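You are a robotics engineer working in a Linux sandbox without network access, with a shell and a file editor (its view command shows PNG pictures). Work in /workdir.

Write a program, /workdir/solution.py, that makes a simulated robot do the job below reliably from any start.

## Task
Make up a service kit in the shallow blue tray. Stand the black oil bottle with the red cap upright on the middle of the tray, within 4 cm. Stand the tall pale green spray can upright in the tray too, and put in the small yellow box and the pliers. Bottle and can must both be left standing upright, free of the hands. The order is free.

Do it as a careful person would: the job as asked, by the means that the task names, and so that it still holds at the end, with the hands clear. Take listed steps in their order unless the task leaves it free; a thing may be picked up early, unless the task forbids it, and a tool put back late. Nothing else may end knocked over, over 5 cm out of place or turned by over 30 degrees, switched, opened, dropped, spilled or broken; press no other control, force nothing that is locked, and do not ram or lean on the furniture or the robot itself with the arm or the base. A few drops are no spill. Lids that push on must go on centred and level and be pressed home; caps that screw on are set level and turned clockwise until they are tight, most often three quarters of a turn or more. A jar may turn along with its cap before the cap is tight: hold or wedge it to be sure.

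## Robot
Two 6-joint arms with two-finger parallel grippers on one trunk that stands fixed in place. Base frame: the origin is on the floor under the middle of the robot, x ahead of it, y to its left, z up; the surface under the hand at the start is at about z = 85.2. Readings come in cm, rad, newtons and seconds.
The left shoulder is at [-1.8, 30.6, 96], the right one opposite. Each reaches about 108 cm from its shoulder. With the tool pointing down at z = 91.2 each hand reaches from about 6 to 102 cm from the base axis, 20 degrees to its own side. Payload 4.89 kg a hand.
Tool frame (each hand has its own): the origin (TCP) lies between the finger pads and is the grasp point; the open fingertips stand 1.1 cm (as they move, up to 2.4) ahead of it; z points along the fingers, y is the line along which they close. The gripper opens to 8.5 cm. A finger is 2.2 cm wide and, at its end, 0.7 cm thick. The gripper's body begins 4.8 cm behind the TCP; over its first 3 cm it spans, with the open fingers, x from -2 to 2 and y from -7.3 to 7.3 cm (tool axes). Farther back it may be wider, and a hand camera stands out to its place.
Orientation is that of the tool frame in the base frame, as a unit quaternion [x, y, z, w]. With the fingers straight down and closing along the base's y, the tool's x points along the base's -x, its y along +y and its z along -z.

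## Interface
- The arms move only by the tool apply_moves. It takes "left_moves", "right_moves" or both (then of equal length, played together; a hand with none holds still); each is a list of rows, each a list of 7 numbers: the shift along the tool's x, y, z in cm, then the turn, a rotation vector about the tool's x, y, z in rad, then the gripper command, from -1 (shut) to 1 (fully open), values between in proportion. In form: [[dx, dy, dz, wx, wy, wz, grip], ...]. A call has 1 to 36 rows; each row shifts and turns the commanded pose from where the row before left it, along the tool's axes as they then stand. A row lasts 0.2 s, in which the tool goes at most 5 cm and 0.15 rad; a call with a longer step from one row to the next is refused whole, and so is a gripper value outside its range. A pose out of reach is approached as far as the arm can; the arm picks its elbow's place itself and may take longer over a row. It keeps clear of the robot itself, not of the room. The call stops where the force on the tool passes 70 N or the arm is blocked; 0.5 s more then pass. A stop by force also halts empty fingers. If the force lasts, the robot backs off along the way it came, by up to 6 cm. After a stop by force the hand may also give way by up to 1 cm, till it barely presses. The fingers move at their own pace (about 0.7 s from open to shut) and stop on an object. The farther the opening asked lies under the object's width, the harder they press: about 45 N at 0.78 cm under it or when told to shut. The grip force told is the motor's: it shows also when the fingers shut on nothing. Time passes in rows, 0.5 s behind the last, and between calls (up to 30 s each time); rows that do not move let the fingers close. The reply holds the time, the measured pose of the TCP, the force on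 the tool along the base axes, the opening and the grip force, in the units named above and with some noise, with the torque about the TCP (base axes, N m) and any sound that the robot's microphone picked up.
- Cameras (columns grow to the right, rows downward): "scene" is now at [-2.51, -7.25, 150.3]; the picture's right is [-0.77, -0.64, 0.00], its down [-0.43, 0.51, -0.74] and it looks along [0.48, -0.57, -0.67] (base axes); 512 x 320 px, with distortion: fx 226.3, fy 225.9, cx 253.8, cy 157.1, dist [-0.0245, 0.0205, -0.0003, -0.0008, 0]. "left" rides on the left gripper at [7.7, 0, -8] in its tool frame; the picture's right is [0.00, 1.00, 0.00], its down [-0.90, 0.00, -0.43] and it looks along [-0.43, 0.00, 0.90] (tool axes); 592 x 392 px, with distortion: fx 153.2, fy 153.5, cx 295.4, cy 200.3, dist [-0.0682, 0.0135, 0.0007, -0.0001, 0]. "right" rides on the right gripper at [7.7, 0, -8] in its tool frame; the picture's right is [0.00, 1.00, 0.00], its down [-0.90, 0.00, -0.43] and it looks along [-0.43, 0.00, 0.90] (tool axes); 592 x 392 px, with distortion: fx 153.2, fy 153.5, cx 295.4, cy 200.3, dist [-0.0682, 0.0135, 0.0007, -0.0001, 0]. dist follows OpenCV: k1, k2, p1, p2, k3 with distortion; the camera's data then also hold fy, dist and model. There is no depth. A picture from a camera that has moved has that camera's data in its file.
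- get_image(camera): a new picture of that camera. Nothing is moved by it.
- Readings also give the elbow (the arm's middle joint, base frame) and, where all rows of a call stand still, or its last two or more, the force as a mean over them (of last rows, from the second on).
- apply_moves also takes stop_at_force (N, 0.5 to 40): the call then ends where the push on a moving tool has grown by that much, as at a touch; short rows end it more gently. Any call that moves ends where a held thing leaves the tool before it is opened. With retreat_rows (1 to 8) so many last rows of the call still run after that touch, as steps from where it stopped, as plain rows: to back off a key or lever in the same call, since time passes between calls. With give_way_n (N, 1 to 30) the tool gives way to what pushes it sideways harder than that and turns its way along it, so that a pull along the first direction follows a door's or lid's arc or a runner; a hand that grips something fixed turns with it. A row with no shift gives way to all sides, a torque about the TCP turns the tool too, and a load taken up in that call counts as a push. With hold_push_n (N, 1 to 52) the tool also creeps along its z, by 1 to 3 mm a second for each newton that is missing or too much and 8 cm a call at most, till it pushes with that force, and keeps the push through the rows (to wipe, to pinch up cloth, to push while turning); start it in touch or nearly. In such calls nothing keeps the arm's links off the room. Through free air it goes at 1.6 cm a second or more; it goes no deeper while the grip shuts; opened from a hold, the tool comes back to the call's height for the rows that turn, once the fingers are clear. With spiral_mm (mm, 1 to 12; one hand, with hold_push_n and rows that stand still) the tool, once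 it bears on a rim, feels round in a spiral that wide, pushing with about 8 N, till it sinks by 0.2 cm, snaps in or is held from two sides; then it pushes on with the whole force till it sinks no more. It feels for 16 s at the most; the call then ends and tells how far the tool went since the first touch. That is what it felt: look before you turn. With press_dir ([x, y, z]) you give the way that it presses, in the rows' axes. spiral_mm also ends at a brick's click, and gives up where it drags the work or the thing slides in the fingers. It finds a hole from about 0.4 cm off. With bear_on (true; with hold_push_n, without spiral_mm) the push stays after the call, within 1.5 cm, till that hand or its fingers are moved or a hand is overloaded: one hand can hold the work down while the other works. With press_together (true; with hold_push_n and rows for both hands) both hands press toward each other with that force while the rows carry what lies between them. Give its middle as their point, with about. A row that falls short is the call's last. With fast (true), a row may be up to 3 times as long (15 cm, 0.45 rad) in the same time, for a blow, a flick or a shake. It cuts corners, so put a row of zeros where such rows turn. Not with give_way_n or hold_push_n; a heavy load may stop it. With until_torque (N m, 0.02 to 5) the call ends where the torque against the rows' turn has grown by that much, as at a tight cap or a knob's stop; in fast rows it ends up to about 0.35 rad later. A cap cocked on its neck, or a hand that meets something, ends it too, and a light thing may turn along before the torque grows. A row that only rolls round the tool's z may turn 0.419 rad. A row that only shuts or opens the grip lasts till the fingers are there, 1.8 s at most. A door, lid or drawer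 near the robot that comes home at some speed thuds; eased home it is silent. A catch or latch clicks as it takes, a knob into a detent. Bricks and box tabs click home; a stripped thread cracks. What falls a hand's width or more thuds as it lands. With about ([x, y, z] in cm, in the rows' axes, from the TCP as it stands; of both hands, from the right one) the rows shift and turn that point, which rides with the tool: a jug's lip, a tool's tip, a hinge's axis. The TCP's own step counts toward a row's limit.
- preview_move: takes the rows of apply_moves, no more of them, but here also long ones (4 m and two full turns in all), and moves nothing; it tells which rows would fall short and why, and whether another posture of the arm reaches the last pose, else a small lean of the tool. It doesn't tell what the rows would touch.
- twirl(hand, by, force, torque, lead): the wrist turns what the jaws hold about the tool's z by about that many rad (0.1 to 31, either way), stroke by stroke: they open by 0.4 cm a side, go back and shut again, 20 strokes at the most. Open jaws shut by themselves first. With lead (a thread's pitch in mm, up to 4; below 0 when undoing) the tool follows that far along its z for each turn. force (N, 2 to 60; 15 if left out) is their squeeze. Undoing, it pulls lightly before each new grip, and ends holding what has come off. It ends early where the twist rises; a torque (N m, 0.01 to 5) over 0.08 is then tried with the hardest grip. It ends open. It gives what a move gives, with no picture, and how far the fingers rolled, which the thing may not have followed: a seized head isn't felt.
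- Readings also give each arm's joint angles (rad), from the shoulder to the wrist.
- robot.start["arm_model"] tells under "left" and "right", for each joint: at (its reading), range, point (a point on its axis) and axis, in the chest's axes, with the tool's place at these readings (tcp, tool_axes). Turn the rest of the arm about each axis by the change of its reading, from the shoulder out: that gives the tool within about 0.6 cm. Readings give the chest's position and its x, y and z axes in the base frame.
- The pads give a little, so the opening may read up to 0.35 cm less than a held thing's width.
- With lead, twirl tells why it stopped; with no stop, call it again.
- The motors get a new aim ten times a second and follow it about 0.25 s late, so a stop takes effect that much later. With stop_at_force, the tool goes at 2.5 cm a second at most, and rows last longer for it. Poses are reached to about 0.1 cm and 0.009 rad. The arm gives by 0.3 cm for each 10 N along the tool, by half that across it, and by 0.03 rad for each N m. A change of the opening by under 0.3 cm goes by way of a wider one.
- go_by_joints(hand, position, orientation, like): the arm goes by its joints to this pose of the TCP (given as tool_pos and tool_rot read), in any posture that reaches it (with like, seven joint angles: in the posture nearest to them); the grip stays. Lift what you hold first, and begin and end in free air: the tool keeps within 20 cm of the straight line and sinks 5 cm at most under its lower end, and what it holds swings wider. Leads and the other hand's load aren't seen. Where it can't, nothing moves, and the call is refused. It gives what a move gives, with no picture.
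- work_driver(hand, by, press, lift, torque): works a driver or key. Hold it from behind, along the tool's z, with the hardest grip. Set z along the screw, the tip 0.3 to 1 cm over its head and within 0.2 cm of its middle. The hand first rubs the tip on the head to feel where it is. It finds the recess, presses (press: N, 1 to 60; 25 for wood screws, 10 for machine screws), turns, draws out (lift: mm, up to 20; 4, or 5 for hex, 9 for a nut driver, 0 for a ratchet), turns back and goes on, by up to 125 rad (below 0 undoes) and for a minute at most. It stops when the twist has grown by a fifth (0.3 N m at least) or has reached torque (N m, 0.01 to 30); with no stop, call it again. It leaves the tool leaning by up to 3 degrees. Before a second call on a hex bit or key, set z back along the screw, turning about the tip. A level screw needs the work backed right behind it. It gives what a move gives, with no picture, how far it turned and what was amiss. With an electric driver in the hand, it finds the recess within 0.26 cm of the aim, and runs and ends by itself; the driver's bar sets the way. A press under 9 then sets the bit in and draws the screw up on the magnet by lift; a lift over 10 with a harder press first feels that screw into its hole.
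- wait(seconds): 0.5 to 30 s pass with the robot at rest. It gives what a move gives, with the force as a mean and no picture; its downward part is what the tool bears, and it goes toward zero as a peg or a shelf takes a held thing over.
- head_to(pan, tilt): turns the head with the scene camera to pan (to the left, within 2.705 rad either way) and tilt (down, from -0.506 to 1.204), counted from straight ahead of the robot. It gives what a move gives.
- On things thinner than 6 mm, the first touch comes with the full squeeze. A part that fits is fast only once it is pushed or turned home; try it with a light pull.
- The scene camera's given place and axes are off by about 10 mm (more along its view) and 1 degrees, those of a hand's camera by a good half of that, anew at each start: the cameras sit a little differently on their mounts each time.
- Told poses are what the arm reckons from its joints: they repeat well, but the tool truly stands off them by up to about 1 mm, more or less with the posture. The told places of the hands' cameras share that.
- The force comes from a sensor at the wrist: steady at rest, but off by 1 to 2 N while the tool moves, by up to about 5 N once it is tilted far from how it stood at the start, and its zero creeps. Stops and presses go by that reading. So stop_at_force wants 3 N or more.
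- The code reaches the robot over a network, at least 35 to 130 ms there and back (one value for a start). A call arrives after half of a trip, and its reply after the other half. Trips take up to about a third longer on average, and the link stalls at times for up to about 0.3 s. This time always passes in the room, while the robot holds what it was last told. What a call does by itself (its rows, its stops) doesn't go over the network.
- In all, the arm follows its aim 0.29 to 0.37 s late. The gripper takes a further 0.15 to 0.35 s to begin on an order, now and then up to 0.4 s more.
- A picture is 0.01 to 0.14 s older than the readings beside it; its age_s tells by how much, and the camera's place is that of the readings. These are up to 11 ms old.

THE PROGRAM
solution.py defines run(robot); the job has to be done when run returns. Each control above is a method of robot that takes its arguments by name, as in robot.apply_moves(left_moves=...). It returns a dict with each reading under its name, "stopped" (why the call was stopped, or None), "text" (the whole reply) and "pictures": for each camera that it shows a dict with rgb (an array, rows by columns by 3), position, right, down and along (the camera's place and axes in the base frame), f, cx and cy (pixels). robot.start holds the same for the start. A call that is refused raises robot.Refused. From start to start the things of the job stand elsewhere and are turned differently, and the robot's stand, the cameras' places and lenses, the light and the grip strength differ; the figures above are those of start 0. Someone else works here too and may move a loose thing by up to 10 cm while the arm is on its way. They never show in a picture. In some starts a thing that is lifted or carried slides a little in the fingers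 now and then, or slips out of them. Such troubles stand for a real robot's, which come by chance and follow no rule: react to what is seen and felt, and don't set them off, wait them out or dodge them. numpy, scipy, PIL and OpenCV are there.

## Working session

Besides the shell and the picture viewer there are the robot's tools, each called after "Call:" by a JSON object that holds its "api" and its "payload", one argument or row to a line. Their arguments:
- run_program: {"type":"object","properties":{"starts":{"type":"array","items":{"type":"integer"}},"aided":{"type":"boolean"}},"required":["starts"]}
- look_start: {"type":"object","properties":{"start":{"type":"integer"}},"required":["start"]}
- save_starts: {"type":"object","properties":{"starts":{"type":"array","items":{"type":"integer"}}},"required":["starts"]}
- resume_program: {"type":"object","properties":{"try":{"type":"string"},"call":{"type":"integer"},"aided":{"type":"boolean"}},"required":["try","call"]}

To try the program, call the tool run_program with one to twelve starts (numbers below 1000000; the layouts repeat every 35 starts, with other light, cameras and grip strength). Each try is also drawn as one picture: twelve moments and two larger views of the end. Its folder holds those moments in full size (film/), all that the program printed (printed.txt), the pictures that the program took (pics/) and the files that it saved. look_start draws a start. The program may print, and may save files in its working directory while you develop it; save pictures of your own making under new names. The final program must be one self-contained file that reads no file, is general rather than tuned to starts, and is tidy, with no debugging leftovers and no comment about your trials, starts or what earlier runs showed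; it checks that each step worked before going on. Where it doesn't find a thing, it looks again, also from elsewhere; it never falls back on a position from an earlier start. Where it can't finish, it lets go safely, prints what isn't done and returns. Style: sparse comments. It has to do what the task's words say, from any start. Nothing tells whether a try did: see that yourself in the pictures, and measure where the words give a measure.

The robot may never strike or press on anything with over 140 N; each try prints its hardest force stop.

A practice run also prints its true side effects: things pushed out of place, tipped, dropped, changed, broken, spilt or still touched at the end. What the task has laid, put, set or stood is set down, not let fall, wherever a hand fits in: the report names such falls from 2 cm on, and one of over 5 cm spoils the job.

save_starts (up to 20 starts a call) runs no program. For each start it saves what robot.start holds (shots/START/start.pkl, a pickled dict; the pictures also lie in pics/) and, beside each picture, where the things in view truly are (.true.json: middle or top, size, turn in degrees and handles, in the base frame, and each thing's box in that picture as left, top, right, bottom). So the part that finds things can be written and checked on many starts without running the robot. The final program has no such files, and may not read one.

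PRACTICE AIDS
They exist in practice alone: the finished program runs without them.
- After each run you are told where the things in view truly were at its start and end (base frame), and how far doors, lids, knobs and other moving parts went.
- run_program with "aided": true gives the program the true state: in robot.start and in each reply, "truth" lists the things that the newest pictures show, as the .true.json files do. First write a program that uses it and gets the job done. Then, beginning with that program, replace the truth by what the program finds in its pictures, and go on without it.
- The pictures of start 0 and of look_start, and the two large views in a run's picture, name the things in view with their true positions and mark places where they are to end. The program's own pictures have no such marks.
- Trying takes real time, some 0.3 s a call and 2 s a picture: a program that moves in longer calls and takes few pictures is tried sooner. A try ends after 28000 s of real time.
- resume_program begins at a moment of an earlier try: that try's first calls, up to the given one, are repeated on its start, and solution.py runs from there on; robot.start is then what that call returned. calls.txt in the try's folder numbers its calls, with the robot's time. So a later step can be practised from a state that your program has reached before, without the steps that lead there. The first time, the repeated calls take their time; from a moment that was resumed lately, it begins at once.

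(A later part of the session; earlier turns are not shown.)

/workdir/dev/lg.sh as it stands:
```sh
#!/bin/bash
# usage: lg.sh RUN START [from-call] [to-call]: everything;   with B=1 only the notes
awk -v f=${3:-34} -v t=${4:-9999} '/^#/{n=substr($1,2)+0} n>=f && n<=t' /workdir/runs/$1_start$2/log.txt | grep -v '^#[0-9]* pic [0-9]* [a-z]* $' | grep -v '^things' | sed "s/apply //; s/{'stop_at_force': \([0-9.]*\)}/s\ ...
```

Call:
{"api": "run_program", "payload": {
  "starts": [1,9,3,5],
  "aided": true
}}

```text
start 1: the program ran to its end; ended at 276 s after 180 calls; force stops 0; side effects: none; picture: runs/014_start1/film.png
truly, at the start (base frame, cm): motor oil bottle middle [50.0, -31.0, 96.3], turned 90.0 degrees; blue tray top [34.0, -53.3, 85.6], turned 92.0 degrees; parts cleaner can middle [66.4, -81.1, 95.7], turned -129.0 degrees; yellow spark plug box middle [33.0, -24.3, 89.4], turned -87.0 degrees; blue parts tray middle [34.0, -53.3, 87.1], turned 92.0 degrees; blue pliers middle [73.0, -55.0, 85.7], turned -180.0 degrees; lid middle [50.0, -31.0, 106.7], turned 90.0 degrees; sliding vice jaw middle [63.0, -24.3, 96.0], slid to 0.8 (shut 0.0, open 8.0); vice handle middle [61.6, -15.0, 86.3], turned to 576.0 degrees (shut 0.0, open 5760.0); oily rag middle [59.1, -51.2, 89.5], turned 130.0 degrees; spray button middle [66.4, -81.1, 107.6], slid to -0.0 (shut 0.0, open 0.3); pliers handle middle [71.4, -56.7, 85.7], turned to -0.0 degrees (shut 0.0, open 32.0)
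truly, at the end (base frame, cm): motor oil bottle middle [34.6, -52.9, 96.7], turned 149.0 degrees; blue tray top [34.0, -53.3, 85.6], turned 92.0 degrees; parts cleaner can middle [39.5, -65.3, 96.1], turned -146.0 degrees; yellow spark plug box middle [38.4, -39.5, 89.8], turned -133.0 degrees; blue parts tray middle [34.0, -53.3, 87.1], turned 92.0 degrees; blue pliers middle [33.5, -42.0, 86.1], turned -139.0 degrees; spray button middle [39.5, -65.3, 108.0], slid to -0.0 (shut 0.0, open 0.3); lid middle [34.6, -52.9, 107.1], turned 149.0 degrees; oily rag middle [59.1, -51.2, 89.5], turned 130.0 degrees
truly, parts that move: sliding vice jaw slides from 0 (shut) to 80 (open) mm: 8 at the start, 8 to 8 on the way, 8 at the end; vice handle turns from 0 (shut) to 5760 (open) degrees: 576 at the start, 576 to 576 on the way, 576 at the end; spray button slides from 0 (shut) to 3 (open) mm: -0 at the start, -0 to -0 on the way, -0 at the end; pliers handle turns from 0 (shut) to 32 (open) degrees: -0 at the start, -0 to -0 on the way, -0 at the end
Not done: []

start 9: the program ran to its end; ended at 246 s after 154 calls; force stops 0; side effects: none; picture: runs/014_start9/film.png
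truly, at the start (base frame, cm): motor oil bottle middle [34.4, -44.9, 96.3], turned -72.0 degrees; blue tray top [34.3, -74.7, 85.6], turned -88.0 degrees; parts cleaner can middle [55.1, -80.0, 95.7], turned 148.0 degrees; yellow spark plug box middle [32.0, -28.9, 89.4], turned -65.0 degrees; blue parts tray middle [34.3, -74.7, 87.1], turned -88.0 degrees; blue pliers middle [73.0, -60.0, 85.7], turned -180.0 degrees; lid middle [34.4, -44.9, 106.7], turned -72.0 degrees; sliding vice jaw middle [63.0, -29.3, 96.0], slid to 0.8 (shut 0.0, open 8.0); oily rag middle [59.1, -56.2, 89.5], turned 130.0 degrees; spray button middle [55.1, -80.0, 107.6], slid to -0.0 (shut 0.0, open 0.3); vice handle middle [61.6, -20.0, 86.3], turned to 576.0 degrees (shut 0.0, open 5760.0)
truly, at the end (base frame, cm): motor oil bottle middle [34.1, -74.5, 96.7], turned -147.0 degrees; blue tray top [34.3, -74.7, 85.6], turned -88.0 degrees; parts cleaner can middle [29.8, -86.7, 96.1], turned 122.0 degrees; yellow spark plug box middle [37.3, -87.9, 89.8], turned -13.0 degrees; blue parts tray middle [34.3, -74.7, 87.1], turned -88.0 degrees; blue pliers middle [34.4, -64.9, 86.1], turned 70.0 degrees; lid middle [34.1, -74.5, 107.1], turned -147.0 degrees; spray button middle [29.8, -86.7, 108.0], slid to -0.0 (shut 0.0, open 0.3)
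truly, parts that move: sliding vice jaw slides from 0 (shut) to 80 (open) mm: 8 at the start, 8 to 8 on the way, 8 at the end; spray button slides from 0 (shut) to 3 (open) mm: -0 at the start, -0 to -0 on the way, -0 at the end; vice handle turns from 0 (shut) to 5760 (open) degrees: 576 at the start, 576 to 576 on the way, 576 at the end; pliers handle turns from 0 (shut) to 32 (open) degrees: -0 at the start, -0 to -0 on the way, -0 at the end
Not done: []

start 3: the program ran to its end; ended at 275 s after 163 calls; force stops 0; side effects: plug box was dropped, not set down; yellow spark plug box was let fall 6 cm into its place; picture: runs/014_start3/film.png
truly, at the start (base frame, cm): motor oil bottle middle [50.0, -31.0, 96.3], turned 90.0 degrees; blue tray top [34.0, -53.3, 85.6], turned 92.0 degrees; parts cleaner can middle [74.2, -76.0, 95.7], turned 35.0 degrees; yellow spark plug box middle [34.2, -23.9, 89.4], turned -124.0 degrees; blue parts tray middle [34.0, -53.3, 87.1], turned 92.0 degrees; blue pliers middle [73.0, -55.0, 85.7], turned -180.0 degrees; lid middle [50.0, -31.0, 106.7], turned 90.0 degrees; oily rag middle [59.1, -51.2, 89.5], turned 130.0 degrees; sliding vice jaw middle [63.0, -24.3, 96.0], slid to 0.8 (shut 0.0, open 8.0); vice handle middle [61.6, -15.0, 86.3], turned to 576.0 degrees (shut 0.0, open 5760.0); pliers handle middle [71.4, -56.7, 85.7], turned to -0.0 degrees (shut 0.0, open 32.0)
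truly, at the end (base frame, cm): motor oil bottle middle [32.9, -55.2, 96.7], turned -27.0 degrees; blue tray top [34.0, -53.3, 85.6], turned 92.0 degrees; parts cleaner can middle [37.7, -67.4, 96.1], turned 43.0 degrees; yellow spark plug box middle [34.9, -23.7, 86.5], turned 108.0 degrees; blue parts tray middle [34.0, -53.3, 87.1], turned 92.0 degrees; blue pliers middle [33.4, -41.9, 86.1], turned -125.0 degrees; spray button middle [37.7, -67.4, 108.0], slid to -0.0 (shut 0.0, open 0.3); lid middle [32.9, -55.2, 107.1], turned -27.0 degrees; oily rag middle [59.1, -51.2, 89.5], turned 130.0 degrees
truly, parts that move: sliding vice jaw slides from 0 (shut) to 80 (open) mm: 8 at the start, 8 to 8 on the way, 8 at the end; vice handle turns from 0 (shut) to 5760 (open) degrees: 576 at the start, 576 to 576 on the way, 576 at the end; pliers handle turns from 0 (shut) to 32 (open) degrees: -0 at the start, -0 to -0 on the way, -0 at the end; spray button slides from 0 (shut) to 3 (open) mm: -0 at the start, -0 to -0 on the way, -0 at the end
Not done: ['box']

start 5: the program ran to its end; ended at 116 s after 58 calls; force stops 0; side effects: pliers is still touched; pliers handle is still touched; picture: runs/014_start5/film.png
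truly, at the start (base frame, cm): motor oil bottle middle [40.9, -28.2, 96.3], turned -76.0 degrees; blue tray top [34.9, -66.2, 85.6], turned -89.0 degrees; parts cleaner can middle [62.0, -73.3, 95.7], turned -138.0 degrees; yellow spark plug box middle [32.5, -36.7, 89.4], turned 178.0 degrees; blue parts tray middle [34.9, -66.2, 87.1], turned -89.0 degrees; blue pliers middle [73.0, -55.0, 85.7], turned -180.0 degrees; lid middle [40.9, -28.2, 106.7], turned -76.0 degrees; oily rag middle [59.1, -51.2, 89.5], turned 130.0 degrees; spray button middle [62.0, -73.3, 107.6], slid to -0.0 (shut 0.0, open 0.3); sliding vice jaw middle [63.0, -24.3, 96.0], slid to 0.8 (shut 0.0, open 8.0); vice handle middle [61.6, -15.0, 86.3], turned to 576.0 degrees (shut 0.0, open 5760.0); pliers handle middle [71.4, -56.7, 85.7], turned to -0.0 degrees (shut 0.0, open 32.0)
truly, at the end (base frame, cm): motor oil bottle middle [40.9, -28.2, 96.3], turned -76.0 degrees; blue tray top [34.9, -66.2, 85.6], turned -89.0 degrees; parts cleaner can middle [62.0, -73.3, 95.7], turned -138.0 degrees; yellow spark plug box middle [32.5, -36.7, 89.4], turned 178.0 degrees; blue parts tray middle [34.9, -66.2, 87.1], turned -89.0 degrees; blue pliers middle [44.3, -54.2, 93.5], turned -143.0 degrees; pliers handle middle [43.7, -56.5, 93.7], turned to -0.0 degrees (shut 0.0, open 32.0); oily rag middle [59.1, -51.2, 89.5], turned 130.0 degrees; lid middle [40.9, -28.2, 106.7], turned -76.0 degrees; sliding vice jaw middle [63.0, -24.3, 96.0], slid to 0.8 (shut 0.0, open 8.0)
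truly, parts that move: spray button slides from 0 (shut) to 3 (open) mm: -0 at the start, -0 to -0 on the way, -0 at the end; sliding vice jaw slides from 0 (shut) to 80 (open) mm: 8 at the start, 8 to 8 on the way, 8 at the end; vice handle turns from 0 (shut) to 5760 (open) degrees: 576 at the start, 576 to 576 on the way, 576 at the end; pliers handle turns from 0 (shut) to 32 (open) degrees: -0 at the start, -0 to -0 on the way, -0 at the end
Not done: ['pliers', 'box', 'can', 'bottle']
```

```bash
cd /workdir; for s in 1 9 3 5; do echo "=== $s"; B=1 dev/lg.sh 014 $s | grep -v "^refit\|^swing\|^hold\|^watch" | head -50; done
```

```text
=== 1
#35 pic 15 right cover [98.7,-72.6,89.0] 128.0; flap [89.8,-29.9,90.9] 90.0
#39 pic 17 right sheet [115.3,-63.6,85.4] 90.0
#42 pic 18 right pliers [69.3,-62.6,85.7] 180.0; handle [67.7,-64.4,85.7] 
TROUBLE the pliers isn't where it was
options [('pliers',(1.2),[0.0,0.0,-1.0])]
grip pliers 1.87
carry 1.08 [36.58,-43.94,88.09] 8.49
carry 2.03 [36.58,-43.94,88.09] 2.57
down True [0.02,-0.06,-0.0]
#81 pic 36 right pliers [33.5,-42.0,86.1] -139.0; handle [33.5,-44.3,86.1] 
options [('can',(1.9),[-0.5,-0.6,-0.6])]
grip can 6.48
carry 1.75 [39.61,-65.01,102.46] 5.45
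down True [-0.05,-0.1,-0.02]
#104 pic 46 right can [39.5,-65.3,96.1] -146.0; button [39.5,-65.3,108.0] 
options [('bottle',(1.2),[-0.3,-0.5,-0.8])]
TROUBLE the bottle isn't where it was
options [('box',(0.9),[-0.1,-0.2,-1.0])]
grip box 2.59
carry 1.45 [38.48,-39.56,91.82] 5.57
down True [-0.04,0.0,0.03]
#143 pic 64 right box [38.4,-39.5,89.8] -133.0
options [('bottle',(1.2),[-0.5,-0.0,-0.9])]
grip bottle 3.96
carry 1.25 [34.13,-53.28,107.25] 5.06
carry 1.93 [34.16,-53.26,105.58] 6.68
down True [0.04,-0.03,1.75]
carry 1.8 [34.16,-53.26,105.58] 3.2
down True [0.04,-0.05,1.75]
#176 pic 80 right bottle [34.6,-52.9,96.7] 149.0; lid [34.6,-52.9,107.1] 149.0
=== 9
#35 pic 15 right handle [71.4,-61.7,85.7] ; cover [98.7,-77.6,89.0] 128.0; flap [89.8,-34.9,90.9] 90.0
#39 pic 17 right sheet [115.3,-68.6,85.4] 90.0
grip pliers 1.88
carry 1.19 [30.84,-64.52,88.11] 8.59
#56 pic 25 right SLID pliers [0.0,0.1,-0.3]
down True [-0.06,-0.02,0.03]
#62 pic 27 right pliers [34.4,-64.9,86.1] 70.0; handle [33.3,-62.8,86.1] 
options [('box',(1.2),[-0.4,-0.3,-0.9])]
grip box 2.64
carry 1.05 [37.28,-87.99,91.78] 5.65
carry 2.46 [37.3,-87.91,92.41] 5.05
carry 2.36 [37.29,-87.92,91.83] 3.06
down True [0.02,-0.05,-0.01]
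#102 pic 47 right box [37.3,-87.9,89.8] -13.0
options [('can',(1.1),[-0.0,-0.8,-0.6])]
grip can 6.4
carry 1.07 [29.73,-86.74,102.45] 5.54
down True [-0.03,-0.08,-0.01]
#127 pic 58 right can [29.8,-86.7,96.1] 122.0; button [29.8,-86.7,108.0] 
options [('bottle',(1.9),[-0.1,-0.3,-1.0])]
grip bottle 4.0
#138 pic 63 right SLID bottle [-0.1,0.0,-0.3]; SLID lid [-0.1,-0.0,-0.3]
carry 1.58 [34.27,-74.61,107.02] 5.29
#140 pic 64 right SLID bottle [-0.1,-0.1,-0.3]; SLID lid [0.0,-0.0,-0.3]
#144 pic 66 right SLID bottle [-0.1,0.1,-0.3]; SLID lid [-0.0,-0.0,-0.3]
down True [-0.01,-0.04,0.23]
#150 pic 68 right bottle [34.1,-74.5,96.7] -147.0; lid [34.1,-74.5,107.1] -147.0
=== 3
#35 pic 15 right cover [98.7,-72.6,89.0] 128.0; flap [89.8,-29.9,90.9] 90.0
#39 pic 17 right sheet [115.3,-63.6,85.4] 90.0
grip pliers 1.87
carry 1.14 [36.93,-43.17,88.24] 8.56
down True [0.06,0.01,0.05]
#62 pic 27 right pliers [33.4,-41.9,86.1] -125.0; handle [33.9,-44.2,86.1] 
options [('box',(1.4),[-0.4,-0.6,-0.7])]
grip box 2.99
carry 1.53 [39.33,-66.58,91.87] 5.53
TROUBLE the box slipped out
#81 pic 35 right box [34.9,-23.7,86.5] 108.0
options [('box',(0.3),[-0.1,-0.4,-0.9]),('can',(1.9),[0.2,-0.8,-0.6])]
grip can 6.49
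carry 1.81 [39.29,-65.1,102.37] 5.51
TROUBLE the can slipped out
#100 pic 43 right can [73.2,-74.0,95.7] 30.0; button [73.2,-74.0,107.6] 
grip can 6.39
carry 1.82 [39.3,-65.14,102.43] 5.52
down True [-0.03,-0.11,0.05]
#127 pic 55 right can [39.2,-65.3,96.1] 16.0; button [39.2,-65.3,108.0] 
options [('box',(-0.7),[-0.0,-0.1,-1.0]),('bottle',(1.2),[-0.5,0.0,-0.9])]
grip bottle 3.91
carry 1.25 [32.9,-55.12,108.17] 3.12
carry 1.48 [33.39,-54.18,108.66] 4.0
#147 pic 64 right SLID bottle [-0.2,1.2,-1.1]; SLID lid [0.1,-0.5,0.2]
#149 pic 65 right can [37.7,-67.4,96.1] 43.0; button [37.7,-67.4,108.0] ; SLID bottle [3.3,6.5,-5.1]; SLID lid [-1.1,-2.1,0.4]
#151 pic 66 right SLID bottle [3.4,6.6,-5.0]; SLID lid [-1.1,-2.1,0.4]
carry 1.48 [33.39,-54.18,108.66] 2.48
#152 pic 67 right SLID bottle [3.4,6.6,-5.0]; SLID lid [-1.1,-2.1,0.5]
#154 pic 68 right SLID bottle [3.4,6.6,-5.1]; SLID lid [-1.1,-2.2,0.4]
#155 pic 69 right SLID bottle [3.4,6.6,-5.1]; SLID lid [-1.1,-2.2,0.4]
down True [-0.05,0.05,-1.85]
#159 pic 70 right bottle [32.9,-55.2,96.7] -27.0; lid [32.9,-55.2,107.1] -27.0
options [('box',(-0.7),[-0.0,-0.1,-1.0])]
TROUBLE no clear way to go on
=== 5
options [('pliers',(1.2),[0.1,-0.1,-1.0])]
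#36 pic 15 right cover [98.7,-72.6,89.0] 128.0; flap [89.8,-29.9,90.9] 90.0
#43 pic 18 right sheet [115.3,-63.6,85.4] 90.0
grip pliers 1.91
#49 pic 21 right SLID pliers [-0.1,-0.0,-0.3]
carry 1.2 [31.7,-55.8,88.17] 8.6
#51 pic 22 right SLID pliers [0.7,-1.1,-2.8]
carry 1.1 [38.58,-55.51,87.67] 17.5
#53 pic 23 right SLID pliers [0.7,-1.2,-2.8]
#55 pic 24 right SLID pliers [0.5,-0.5,-4.0]
carry -0.99 [39.03,-57.11,87.12] 17.96
#56 pic 25 right SLID pliers [0.5,-0.5,-4.0]
#58 pic 26 right SLID pliers [-0.5,0.1,-4.5]
TROUBLE no way to set the pliers down in the tray
```

```bash
cd /workdir && wc -l src/*.py dev/*.py && cat src/a_head.py src/b_arm.py src/c_camera.py
```

```text
    90 src/a_head.py
   125 src/b_arm.py
   176 src/c_camera.py
   265 src/d_find.py
    70 src/d_map.py
   172 src/e_room.py
   176 src/f_plan.py
   403 src/g_job.py
     2 dev/b_survey.py
    54 dev/base0.py
    37 dev/camtools.py
     9 dev/data.py
    45 dev/dbg.py
    38 dev/e1.py
    22 dev/e2.py
    46 dev/e3.py
    43 dev/e4.py
     4 dev/ed.py
    17 dev/fake.py
     9 dev/kin0.py
    26 dev/lib.py
     6 dev/mk.py
    14 dev/t_b.py
    20 dev/t_b2.py
    13 dev/t_cal.py
    21 dev/t_col.py
    21 dev/t_find.py
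    28 dev/t_fix.py
    19 dev/t_lay.py
    12 dev/t_mask.py
    13 dev/t_pl0.py
    16 dev/t_pl1.py
    29 dev/t_plan.py
    41 dev/t_run.py
    29 dev/t_st.py
    36 dev/t_st2.py
    27 dev/t_st3.py
     9 dev/t_start.py
    18 dev/t_why.py
  2201 total
"""Make up a service kit: oil bottle, spray can, yellow box and pliers go into the blue tray.

Lengths are in cm, angles in rad, in the robot's base frame. A thing's own frame has its origin
in the middle of its foot and z up.
"""
import copy
import itertools
from collections import namedtuple

import cv2
import numpy as np
from scipy import ndimage, optimize
from scipy.spatial.transform import Rotation

BENCH = 85.2
TRAY_FLOOR = BENCH + 0.4
FULL_OPEN = 8.5
UP = np.array([0.0, 0.0, 1.0])
HANDS = ("left", "right")

Pose = namedtuple("Pose", "p R")


def unit(v):
    v = np.asarray(v, float)
    return v / (np.linalg.norm(v, axis=-1, keepdims=True) + 1e-12)


def turn(vector):
    vector = np.asarray(vector, float)
    return Rotation.from_rotvec(vector.reshape(-1, 3)).as_matrix().reshape(vector.shape[:-1] + (3, 3))


def turn_z(angle):
    return turn(np.multiply.outer(angle, UP))


def turn_between(R0, R1):
    return Rotation.from_matrix(R1 @ R0.T).as_rotvec()


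def heading(R):
    return np.arctan2(R[1, 0] - R[0, 1], R[0, 0] + R[1, 1])


def wrap(angle, period=2 * np.pi):
    return (angle + period / 2) % period - period / 2


def apply(pose, points):
    return pose.p[..., None, :] + points @ np.swapaxes(pose.R, -1, -2)


def compose(a, b):
    return Pose(a.p + (a.R @ b.p[..., None])[..., 0], a.R @ b.R)


def invert(pose):
    R = np.swapaxes(pose.R, -1, -2)
    return Pose(-(R @ pose.p[..., None])[..., 0], R)


def shifted(pose, by):
    return Pose(pose.p + by, pose.R)


def nth(poses, index):
    return Pose(poses.p[index], poses.R[index])


def stack(poses):
    return Pose(np.array([q.p for q in poses]), np.array([q.R for q in poses]))


def join(paths):
    return Pose(np.concatenate([q.p for q in paths]), np.concatenate([q.R for q in paths]))


def standing(x, y, yaw=0.0, z=BENCH):
    return Pose(np.array([x, y, z], float), turn_z(yaw))


def tool_axes(yaw, lean=0.0):
    """Fingers down with the camera toward yaw, then leaning about the line along which they close."""
    return turn_z(yaw) @ np.diag([1.0, -1.0, -1.0]) @ turn([0.0, lean, 0.0])


def lean_of(R):
    return np.arccos(np.clip(R[..., 2, 2], -1, 1))


# ---------------------------------------------------------------- the robot's shape

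class Arm:
    """Closed-form kinematics in the elbow-up posture, and the links as balls."""

    UPPER, FORE, SIDE, LINK, TOOL = 42.5, 39.2, 13.4, 10.0, 24.2
    LOW = np.array([-2.85, -1.55, 0.22, -1.05, 0.45, -2.93])
    HIGH = np.array([2.85, 1.85, 2.80, 4.65, 2.70, 2.93])
    RADII = np.repeat([9.3, 8.0, 6.4, 5.6, 5.2], [5, 2, 8, 3, 3])

    def __init__(self, hand, start):
        model = start["arm_model"][hand]
        self.base = np.add(model["point"][0], start["chest position"])
        self.mirror = np.array([1.0, -1.0 if hand == "left" else 1.0, 1.0])

    def shoulder(self, angles):
        return self.base + 13.8 * np.c_[-np.sin(angles), np.cos(angles), 0 * angles] * self.mirror

    def raised(self, tool, rise):
        """The pose that much higher, drawn in toward the shoulder if it would be out of reach."""
        inward = unit((self.base - tool.p + self.TOOL * tool.R[:, 2]) * [1, 1, 0])
        options = Pose(tool.p + rise * (UP + np.outer(np.arange(0, 1.3, 0.1), inward)), np.tile(tool.R, (13, 1, 1)))
        return nth(options, np.argmax(self.solve(options)[0][:, 2] > self.LOW[2] + 0.05))

    def solve(self, tool):
        """Joint angles, whether they are within reach, and the middles of the links' balls."""
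        x, z = tool.R[..., 0] * self.mirror, tool.R[..., 2] * self.mirror
        wrist = (tool.p - self.base) * self.mirror - self.TOOL * z
        radius = np.hypot(wrist[..., 0], wrist[..., 1])
        q1 = np.arctan2(wrist[..., 1], wrist[..., 0]) - np.arcsin(self.SIDE / np.maximum(radius, self.SIDE))
        out = np.stack([np.cos(q1), np.sin(q1), 0 * q1], -1)
        side = np.cross(UP, out)

        def along(angle):
            return np.sin(angle)[..., None] * out + np.cos(angle)[..., None] * UP

        q5 = np.arccos(np.clip((z * side).sum(-1), -1, 1))
        pitch = np.arctan2((z * out).sum(-1), z[..., 2]) % (2 * np.pi) - np.pi / 2
        link = along(pitch)
        far, high = ((wrist - self.LINK * link) * out).sum(-1), (wrist - self.LINK * link)[..., 2]
        bend = (far ** 2 + high ** 2 - self.UPPER ** 2 - self.FORE ** 2) / (2 * self.UPPER * self.FORE)
        q3 = np.arccos(np.clip(bend, -1, 1))
        q2 = np.arctan2(far, high) - np.arctan2(self.FORE * np.sin(q3), self.UPPER + self.FORE * np.cos(q3))
        q6 = np.arctan2((np.cross(-link, x) * z).sum(-1), (-link * x).sum(-1))
        q = np.stack([q1, q2, q3, q2 + q3 + np.pi / 2 - pitch, q5, q6], -1)
        ok = (radius > self.SIDE + 3) & np.all((q > self.LOW) & (q < self.HIGH), -1)

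        upper, fore = self.UPPER * along(q2), self.FORE * along(q2 + q3)
        balls = [13.8 * side + t * upper for t in np.linspace(0, 1, 5)]
        balls += [upper + 0.7 * side, upper + 0.7 * side + 0.12 * fore]
        balls += [upper + 0.7 * side + t * fore for t in np.linspace(0.25, 1, 8)]
        balls += [upper + fore + s * side for s in (5.0, 9.5, 13.4)]
        balls += [wrist - 5 * link, wrist, wrist - 2 * z]
        return q, ok, self.base + np.stack(balls, -2) * self.mirror


def finger_reach(opening):
    return np.sqrt(5.7 ** 2 - (opening / 2 - 0.6) ** 2) - 3.3


FINGER_BALLS = 12


def hand_balls(opening, camera):
    """Rows of x, y, z, radius in the tool frame; the pads come first."""
    half, tip = opening / 2, finger_reach(opening)
    balls = [(x, s * (half + 0.5), tip - back, 0.62) for back in (0.62, 1.7, 2.8) for s in (-1, 1) for x in (-0.5, 0.5)]
    for s in (-1, 1):
        knuckle, top = np.array([s * (half + 2.1), tip - 5.3]), np.array([s * 6.1, -6.2 - 0.27 * opening])
        balls += [(0, s * (half + 0.9), tip - 4.3, 1.3), (0, *knuckle, 1.4), (0, *(knuckle + top) / 2, 1.4), (0, *top, 1.5)]
        balls += [(x, s * y, z, r) for x in (-0.8, 0.8) for y, z, r in ((1.1, -6.05, 1.25), (0.6 * half + 0.9, tip - 6.4, 1.2))]
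    balls += [(0, 0, -11.6, 4.4), (0, 0, -15.5, 4.5), (0, 0, -19.5, 4.5), (0, 2, -9, 2.4), (0, -2, -9, 2.4), (-4, 0, -10.3, 2.4)]
    balls += [(*(camera + [0.5, 0, -1.1]), 2.1), (*(camera * [0.6, 0.6, 1] + [0, 0, -2.6]), 1.4)]
    return np.array(balls, float)


# ---------------------------------------------------------------- the things' shapes

def ring(half_x, half_y, corner, z, n=24):
    a = (np.arange(n) + 0.5) * 2 * np.pi / n
    return np.c_[np.sign(np.cos(a)) * (half_x - corner) + corner * np.cos(a),
                 np.sign(np.sin(a)) * (half_y - corner) + corner * np.sin(a), np.full(n, z)]


def drum(radius, low, high):
    return np.concatenate([ring(radius, radius, radius, z) for z in (low, high)])


# blocks: middle x, half length, half width, corner radius, bottom, top
BLOCKS = {
    "bottle": [(0, 5.9, 2.95, 1.2, 0, 16.2), (0, 4.6, 2.6, 1.5, 16, 17.9), (0, 3.0, 2.0, 1.5, 17.5, 19.4), (0, 2, 2, 2, 19, 22.6)],
    "can": [(0, 3.3, 3.3, 3.3, 0, 19.2), (0, 2.5, 2.5, 2.5, 19, 20.6), (0, 1.5, 1.5, 1.5, 20, 23.7)],
    "box": [(0, 1.3, 1.5, 0, 0, 8.5)],
    "pliers": [(-6.3, 4.2, 3.1, 1.0, 0, 1.2), (1.1, 3.4, 1.1, 1.0, 0, 1.2)],
}
BALLS = {
    "bottle": [(x, 0, z, 3.0) for x in (-3, 0, 3) for z in (3, 6.5, 10, 13.5)] + [(0, 0, 17, 2.8), (0, 0, 21, 2)]
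    + [(x, y, 0.8, 0.8) for x in (-5, 0, 5) for y in (-2.1, 2.1)],
    "can": [(0, 0, z, 3.3) for z in (3.3, 6.5, 9.7, 12.9, 16.1)] + [(0, 0, 21.7, 2)]
    + [(*p, 0.8) for p in ring(2.5, 2.5, 2.5, 0.8, 8)],
    "box": [(0, 0, z, 1.8) for z in (1.8, 4.2, 6.8)] + [(x, y, 0.5, 0.5) for x in (-0.9, 0.9) for y in (-1.1, 1.1)],
    "pliers": [(x, y, 0.6, 0.6) for x, y in ((-9.9, 3), (-8.3, 3), (-6.6, 2.7), (-4.8, 2.1), (-8.4, -1.9), (-6.3, -1.8), (-4, -1.7),
                                             (-2.3, 0), (0, 0.5), (0, -0.5), (2, 0), (3.9, 0))],
}
BALLS = {name: np.array(rows, float) for name, rows in BALLS.items()}
TRAY_HALF, TRAY_HEIGHT, TRAY_CORNER = (20.0, 12.5), 3.8, 2.8


def outline_distance(x, y, half_x, half_y, corner):
    dx, dy = np.abs(x) - half_x + corner, np.abs(y) - half_y + corner
    return np.hypot(np.maximum(dx, 0), np.maximum(dy, 0)) + np.minimum(np.maximum(dx, dy), 0) - corner


def prism_distance(across, upward):
    return np.hypot(np.maximum(across, 0), np.maximum(upward, 0)) + np.minimum(np.maximum(across, upward), 0)


def distance_to(name, pose, points):
    x, y, z = np.moveaxis((points - pose.p) @ pose.R, -1, 0)
    if name == "tray":
        return prism_distance(np.abs(outline_distance(x, y, *TRAY_HALF, TRAY_CORNER) + 0.9) - 0.9, z - TRAY_HEIGHT)
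    return np.min([prism_distance(outline_distance(x - mid, y, hx, hy, corner), np.maximum(low - z, z - high))
                   for mid, hx, hy, corner, low, high in BLOCKS[name]], 0)


# ---------------------------------------------------------------- cameras

class Camera:
    """A camera's told place on its hand, and the correction found for it."""

    def __init__(self, picture, tool=None):
        self.fix = np.zeros(6)
        self.calibrated, self.gains = False, []
        self.mount = None if tool is None else compose(invert(tool), told_pose(picture))
        self.matrix = np.array([[picture["f"], 0, picture["cx"]], [0, picture["fy"], picture["cy"]], [0, 0, 1.0]])
        self.dist = np.array(picture["dist"], float)
        rows, columns = picture["rgb"].shape[:2]
        self.rays = self.unproject(np.dstack(np.meshgrid(np.arange(columns), np.arange(rows))))

    def unproject(self, pixels):
        pixels = np.asarray(pixels, float)
        flat = cv2.undistortPointsIter(pixels.reshape(-1, 1, 2), self.matrix, self.dist, None, None, (3, 40, 1e-7))
        return np.concatenate([flat.reshape(pixels.shape), np.ones(pixels.shape[:-1] + (1,))], -1)

    def project(self, local):
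        depth = np.maximum(local[..., 2], 0.05 * np.linalg.norm(local, axis=-1) + 1e-6)
        x, y = local[..., 0] / depth, local[..., 1] / depth
        k1, k2, p1, p2, k3 = self.dist
        r2 = x * x + y * y
        k = 1 + r2 * (k1 + r2 * (k2 + r2 * k3))
        u, v = x * k + 2 * p1 * x * y + p2 * (r2 + 2 * x * x), y * k + p1 * (r2 + 2 * y * y) + 2 * p2 * x * y
        return np.clip(np.stack([u, v], -1) * np.diag(self.matrix)[:2] + self.matrix[:2, 2], -9999, 9999)

    def correction(self, fix=None):
        fix = self.fix if fix is None else fix
        return Pose(fix[:3], turn(fix[3:]))


def told_pose(picture):
    R = np.array([picture["right"], picture["down"], picture["along"]], float).T
    return Pose(np.array(picture["position"], float), Rotation.from_matrix(R).as_matrix())


def white_gains(image):
    """The gains that take out the colour cast that the dark greys show."""
    top, low = image.max(2), image.min(2)
    dark = (top < 60) & (top < 1.4 * low + 4)
    grey = np.median(image[dark], 0) + 2 if dark.sum() > 500 else np.ones(3)
    return np.float32(np.clip(grey.mean() / grey, 0.85, 1.18))


def colour_masks(r, g, b):
    return {
        "blue": (b - r > 0.27) & (g - r > 0.25 * (b - r)) & (g - r < 0.62 * (b - r)) & (b - r < 1.0) & (b > np.log(80)),
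        "red": (r - g > 0.3) & (np.abs(g - b) < 0.3 * (r - g)) & (r > np.log(90)),
        "yellow": (g - b > 0.4) & (np.abs(r - g) < 0.22 * (g - b)) & (g > np.log(55)),
        "green": (g - r > 0.04) & (g - b > 0.05) & (g - r < 0.35) & (g > np.log(85)),
        "purple": (r - g > 0.13) & (b - g > 0.15) & (np.abs(r - b) < 0.3) & (b > np.log(45)),
    }


class View:
    def __init__(self, camera, picture, opening=None):
        self.camera, self.opening = camera, opening
        self.rgb = np.ascontiguousarray(picture["rgb"])
        self.told = told_pose(picture)
        image = cv2.GaussianBlur(self.rgb.astype(np.float32), (0, 0), 0.7)
        if not camera.calibrated:
            camera.gains.append(white_gains(image))
        self.logs = np.log(image * np.median(camera.gains, 0) + 10)
        self.masks = colour_masks(*np.moveaxis(self.logs, 2, 0))
        self.update()

    def update(self):
        self.pose = compose(self.told, self.camera.correction())
        self.free = np.ones(self.rgb.shape[:2], bool)
        if self.camera.mount is not None:
            self.tool = compose(self.told, invert(self.camera.mount))
            balls = hand_balls(self.opening, self.camera.mount.p)[:-2]
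            self.free = ~self.covered(apply(self.tool, balls[:, :3]), balls[:, 3] + (0.2 if self.camera.calibrated else 0.8))
        self.inner = cv2.erode(self.free.view(np.uint8), np.ones((5, 5)), borderValue=0) > 0
        self.patches = {colour: cv2.connectedComponentsWithStats(np.uint8(mask & self.free), ltype=cv2.CV_16U)[1:]
                        for colour, mask in self.masks.items()}

    def local(self, points):
        return (points - self.pose.p) @ self.pose.R

    def project(self, points):
        return self.camera.project(self.local(points))

    def on_level(self, pixels, z):
        rays = self.camera.unproject(pixels) @ self.pose.R.T
        return self.pose.p + rays * ((z - self.pose.p[2]) / np.minimum(rays[..., 2], -1e-3))[..., None]

    def covered(self, points, radii):
        """The pixels that show any of these balls."""
        rays, mask = unit(self.camera.rays[::2, ::2]), False
        for middle, radius in zip(self.local(points), radii):
            far = np.linalg.norm(middle)
            if far > radius:
                mask = mask | (rays @ middle > np.sqrt(far ** 2 - radius ** 2))
        return cv2.resize(np.uint8(mask), self.rgb.shape[1::-1], interpolation=cv2.INTER_NEAREST) > 0

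    def sample(self, image, points):
        """The image's values at these points, and whether they are in sight."""
        at = np.atleast_3d(self.project(points).reshape(points.shape[0], -1, 2)).astype(np.float32)
        values = cv2.remap(image, at, None, cv2.INTER_LINEAR, borderMode=cv2.BORDER_REPLICATE)
        seen = cv2.remap(self.free.view(np.uint8), at, None, cv2.INTER_NEAREST) > 0
        return values.reshape(points.shape[:-1] + image.shape[2:]), seen.reshape(points.shape[:-1])

    def silhouette(self, points):
        """The pixels within the convex outline of these points."""
        mask = np.zeros(self.rgb.shape[:2], np.uint8)
        local = self.local(points)
        local = local[local[:, 2] > 0.15 * np.linalg.norm(local, axis=1)]
        if len(local) > 2:
            hull = cv2.convexHull(np.float32(local[:, :2] / local[:, 2:]))[:, 0]
            edge = np.linspace(hull, np.roll(hull, -1, 0), 8, axis=1).reshape(-1, 2)
            cv2.fillPoly(mask, [np.int32(self.camera.project(np.c_[edge, np.ones(len(edge))]) * 8)], 1, shift=3)
        return mask > 0


def level_grid(middle, half, step, z):
    a = np.arange(-half, half, step)
    return np.stack(np.meshgrid(middle[0] + a, middle[1] + a, [z], indexing="ij"), -1)[:, :, 0]


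def log_grey(view):
    return np.log(cv2.GaussianBlur(view.rgb.astype(np.float32).mean(2), (0, 0), 0.6) + 12)


def matched_pixels(views, middle, step=0.25):
    """Corners matched between each pair of views, after laying the views onto the bench."""
    grid = level_grid(middle, 50, step, BENCH + 0.5)
    flat = []
    for view in views:
        image, seen = view.sample(log_grey(view), grid)
        image = np.uint8(np.clip(128 + 150 * (image - cv2.GaussianBlur(image, (0, 0), 6)), 0, 255))
        steep = unit(view.pose.p - grid)[..., 2] > 0.5
        flat.append((image, cv2.erode(np.uint8(seen & steep), np.ones((21, 21)))))
    flow = dict(winSize=(21, 21), maxLevel=2, criteria=(3, 30, 0.01))
    for i, j in itertools.combinations(range(len(views)), 2):
        (a, free_a), (b, free_b) = flat[i], flat[j]
        corners = cv2.goodFeaturesToTrack(a, 150, 0.01, 9, mask=free_a & free_b, blockSize=9)
        if corners is None:
            continue
        there, found, _ = cv2.calcOpticalFlowPyrLK(a, b, corners, None, **flow)
        back, _, _ = cv2.calcOpticalFlowPyrLK(b, a, there, None, **flow)
        good = (found[:, 0] > 0) & (np.linalg.norm(back - corners, axis=2)[:, 0] < 0.4)
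        for k in np.flatnonzero(good):
            patches = [cv2.getRectSubPix(image, (17, 17), tuple(map(float, at[k, 0]))) for image, at in ((a, corners), (b, there))]
            good[k] = cv2.matchTemplate(*patches, cv2.TM_CCOEFF_NORMED)[0, 0] > 0.8
        if good.sum() > 3:
            yield i, j, *(views[n].local(grid[0, 0] + np.c_[at[good, 0, ::-1] * step, np.zeros(good.sum())])
                          for n, at in ((i, corners), (j, there)))


def calibrate(camera, views, middle):
    """Finds how the camera truly sits on the hand, from views with the hand turned in different ways."""
    for _ in range(2):
        pairs = [(i, j, unit(a), unit(b)) for i, j, a, b in matched_pixels(views, middle)]
        if sum(len(pair[2]) for pair in pairs) < 60:
            return

        def misses(fix):
            poses = [compose(view.told, camera.correction(fix)) for view in views]
            out = [fix / [0.4, 0.4, 0.8, 0.008, 0.008, 0.008] * 0.3]
            for i, j, a, b in pairs:
                a, b, apart = a @ poses[i].R.T, b @ poses[j].R.T, poses[j].p - poses[i].p
                out.append((np.cross(a, b) @ apart) / (np.linalg.norm(np.cross(unit(a + b), apart), axis=1) + 1) / 0.002)
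                on_bench = [pose.p + ray * ((BENCH + 0.1 - pose.p[2]) / ray[:, 2:]) for pose, ray in ((poses[i], a), (poses[j], b))]
                out.append((on_bench[0] - on_bench[1]) @ unit(apart * [1, 1, 0]) / 0.2)
            return np.concatenate(out)

        for scale in (4.0, 1.0):
            camera.fix = optimize.least_squares(misses, camera.fix, loss="cauchy", f_scale=scale, x_scale="jac").x
        camera.calibrated = True
        for view in views:
            view.update()
```

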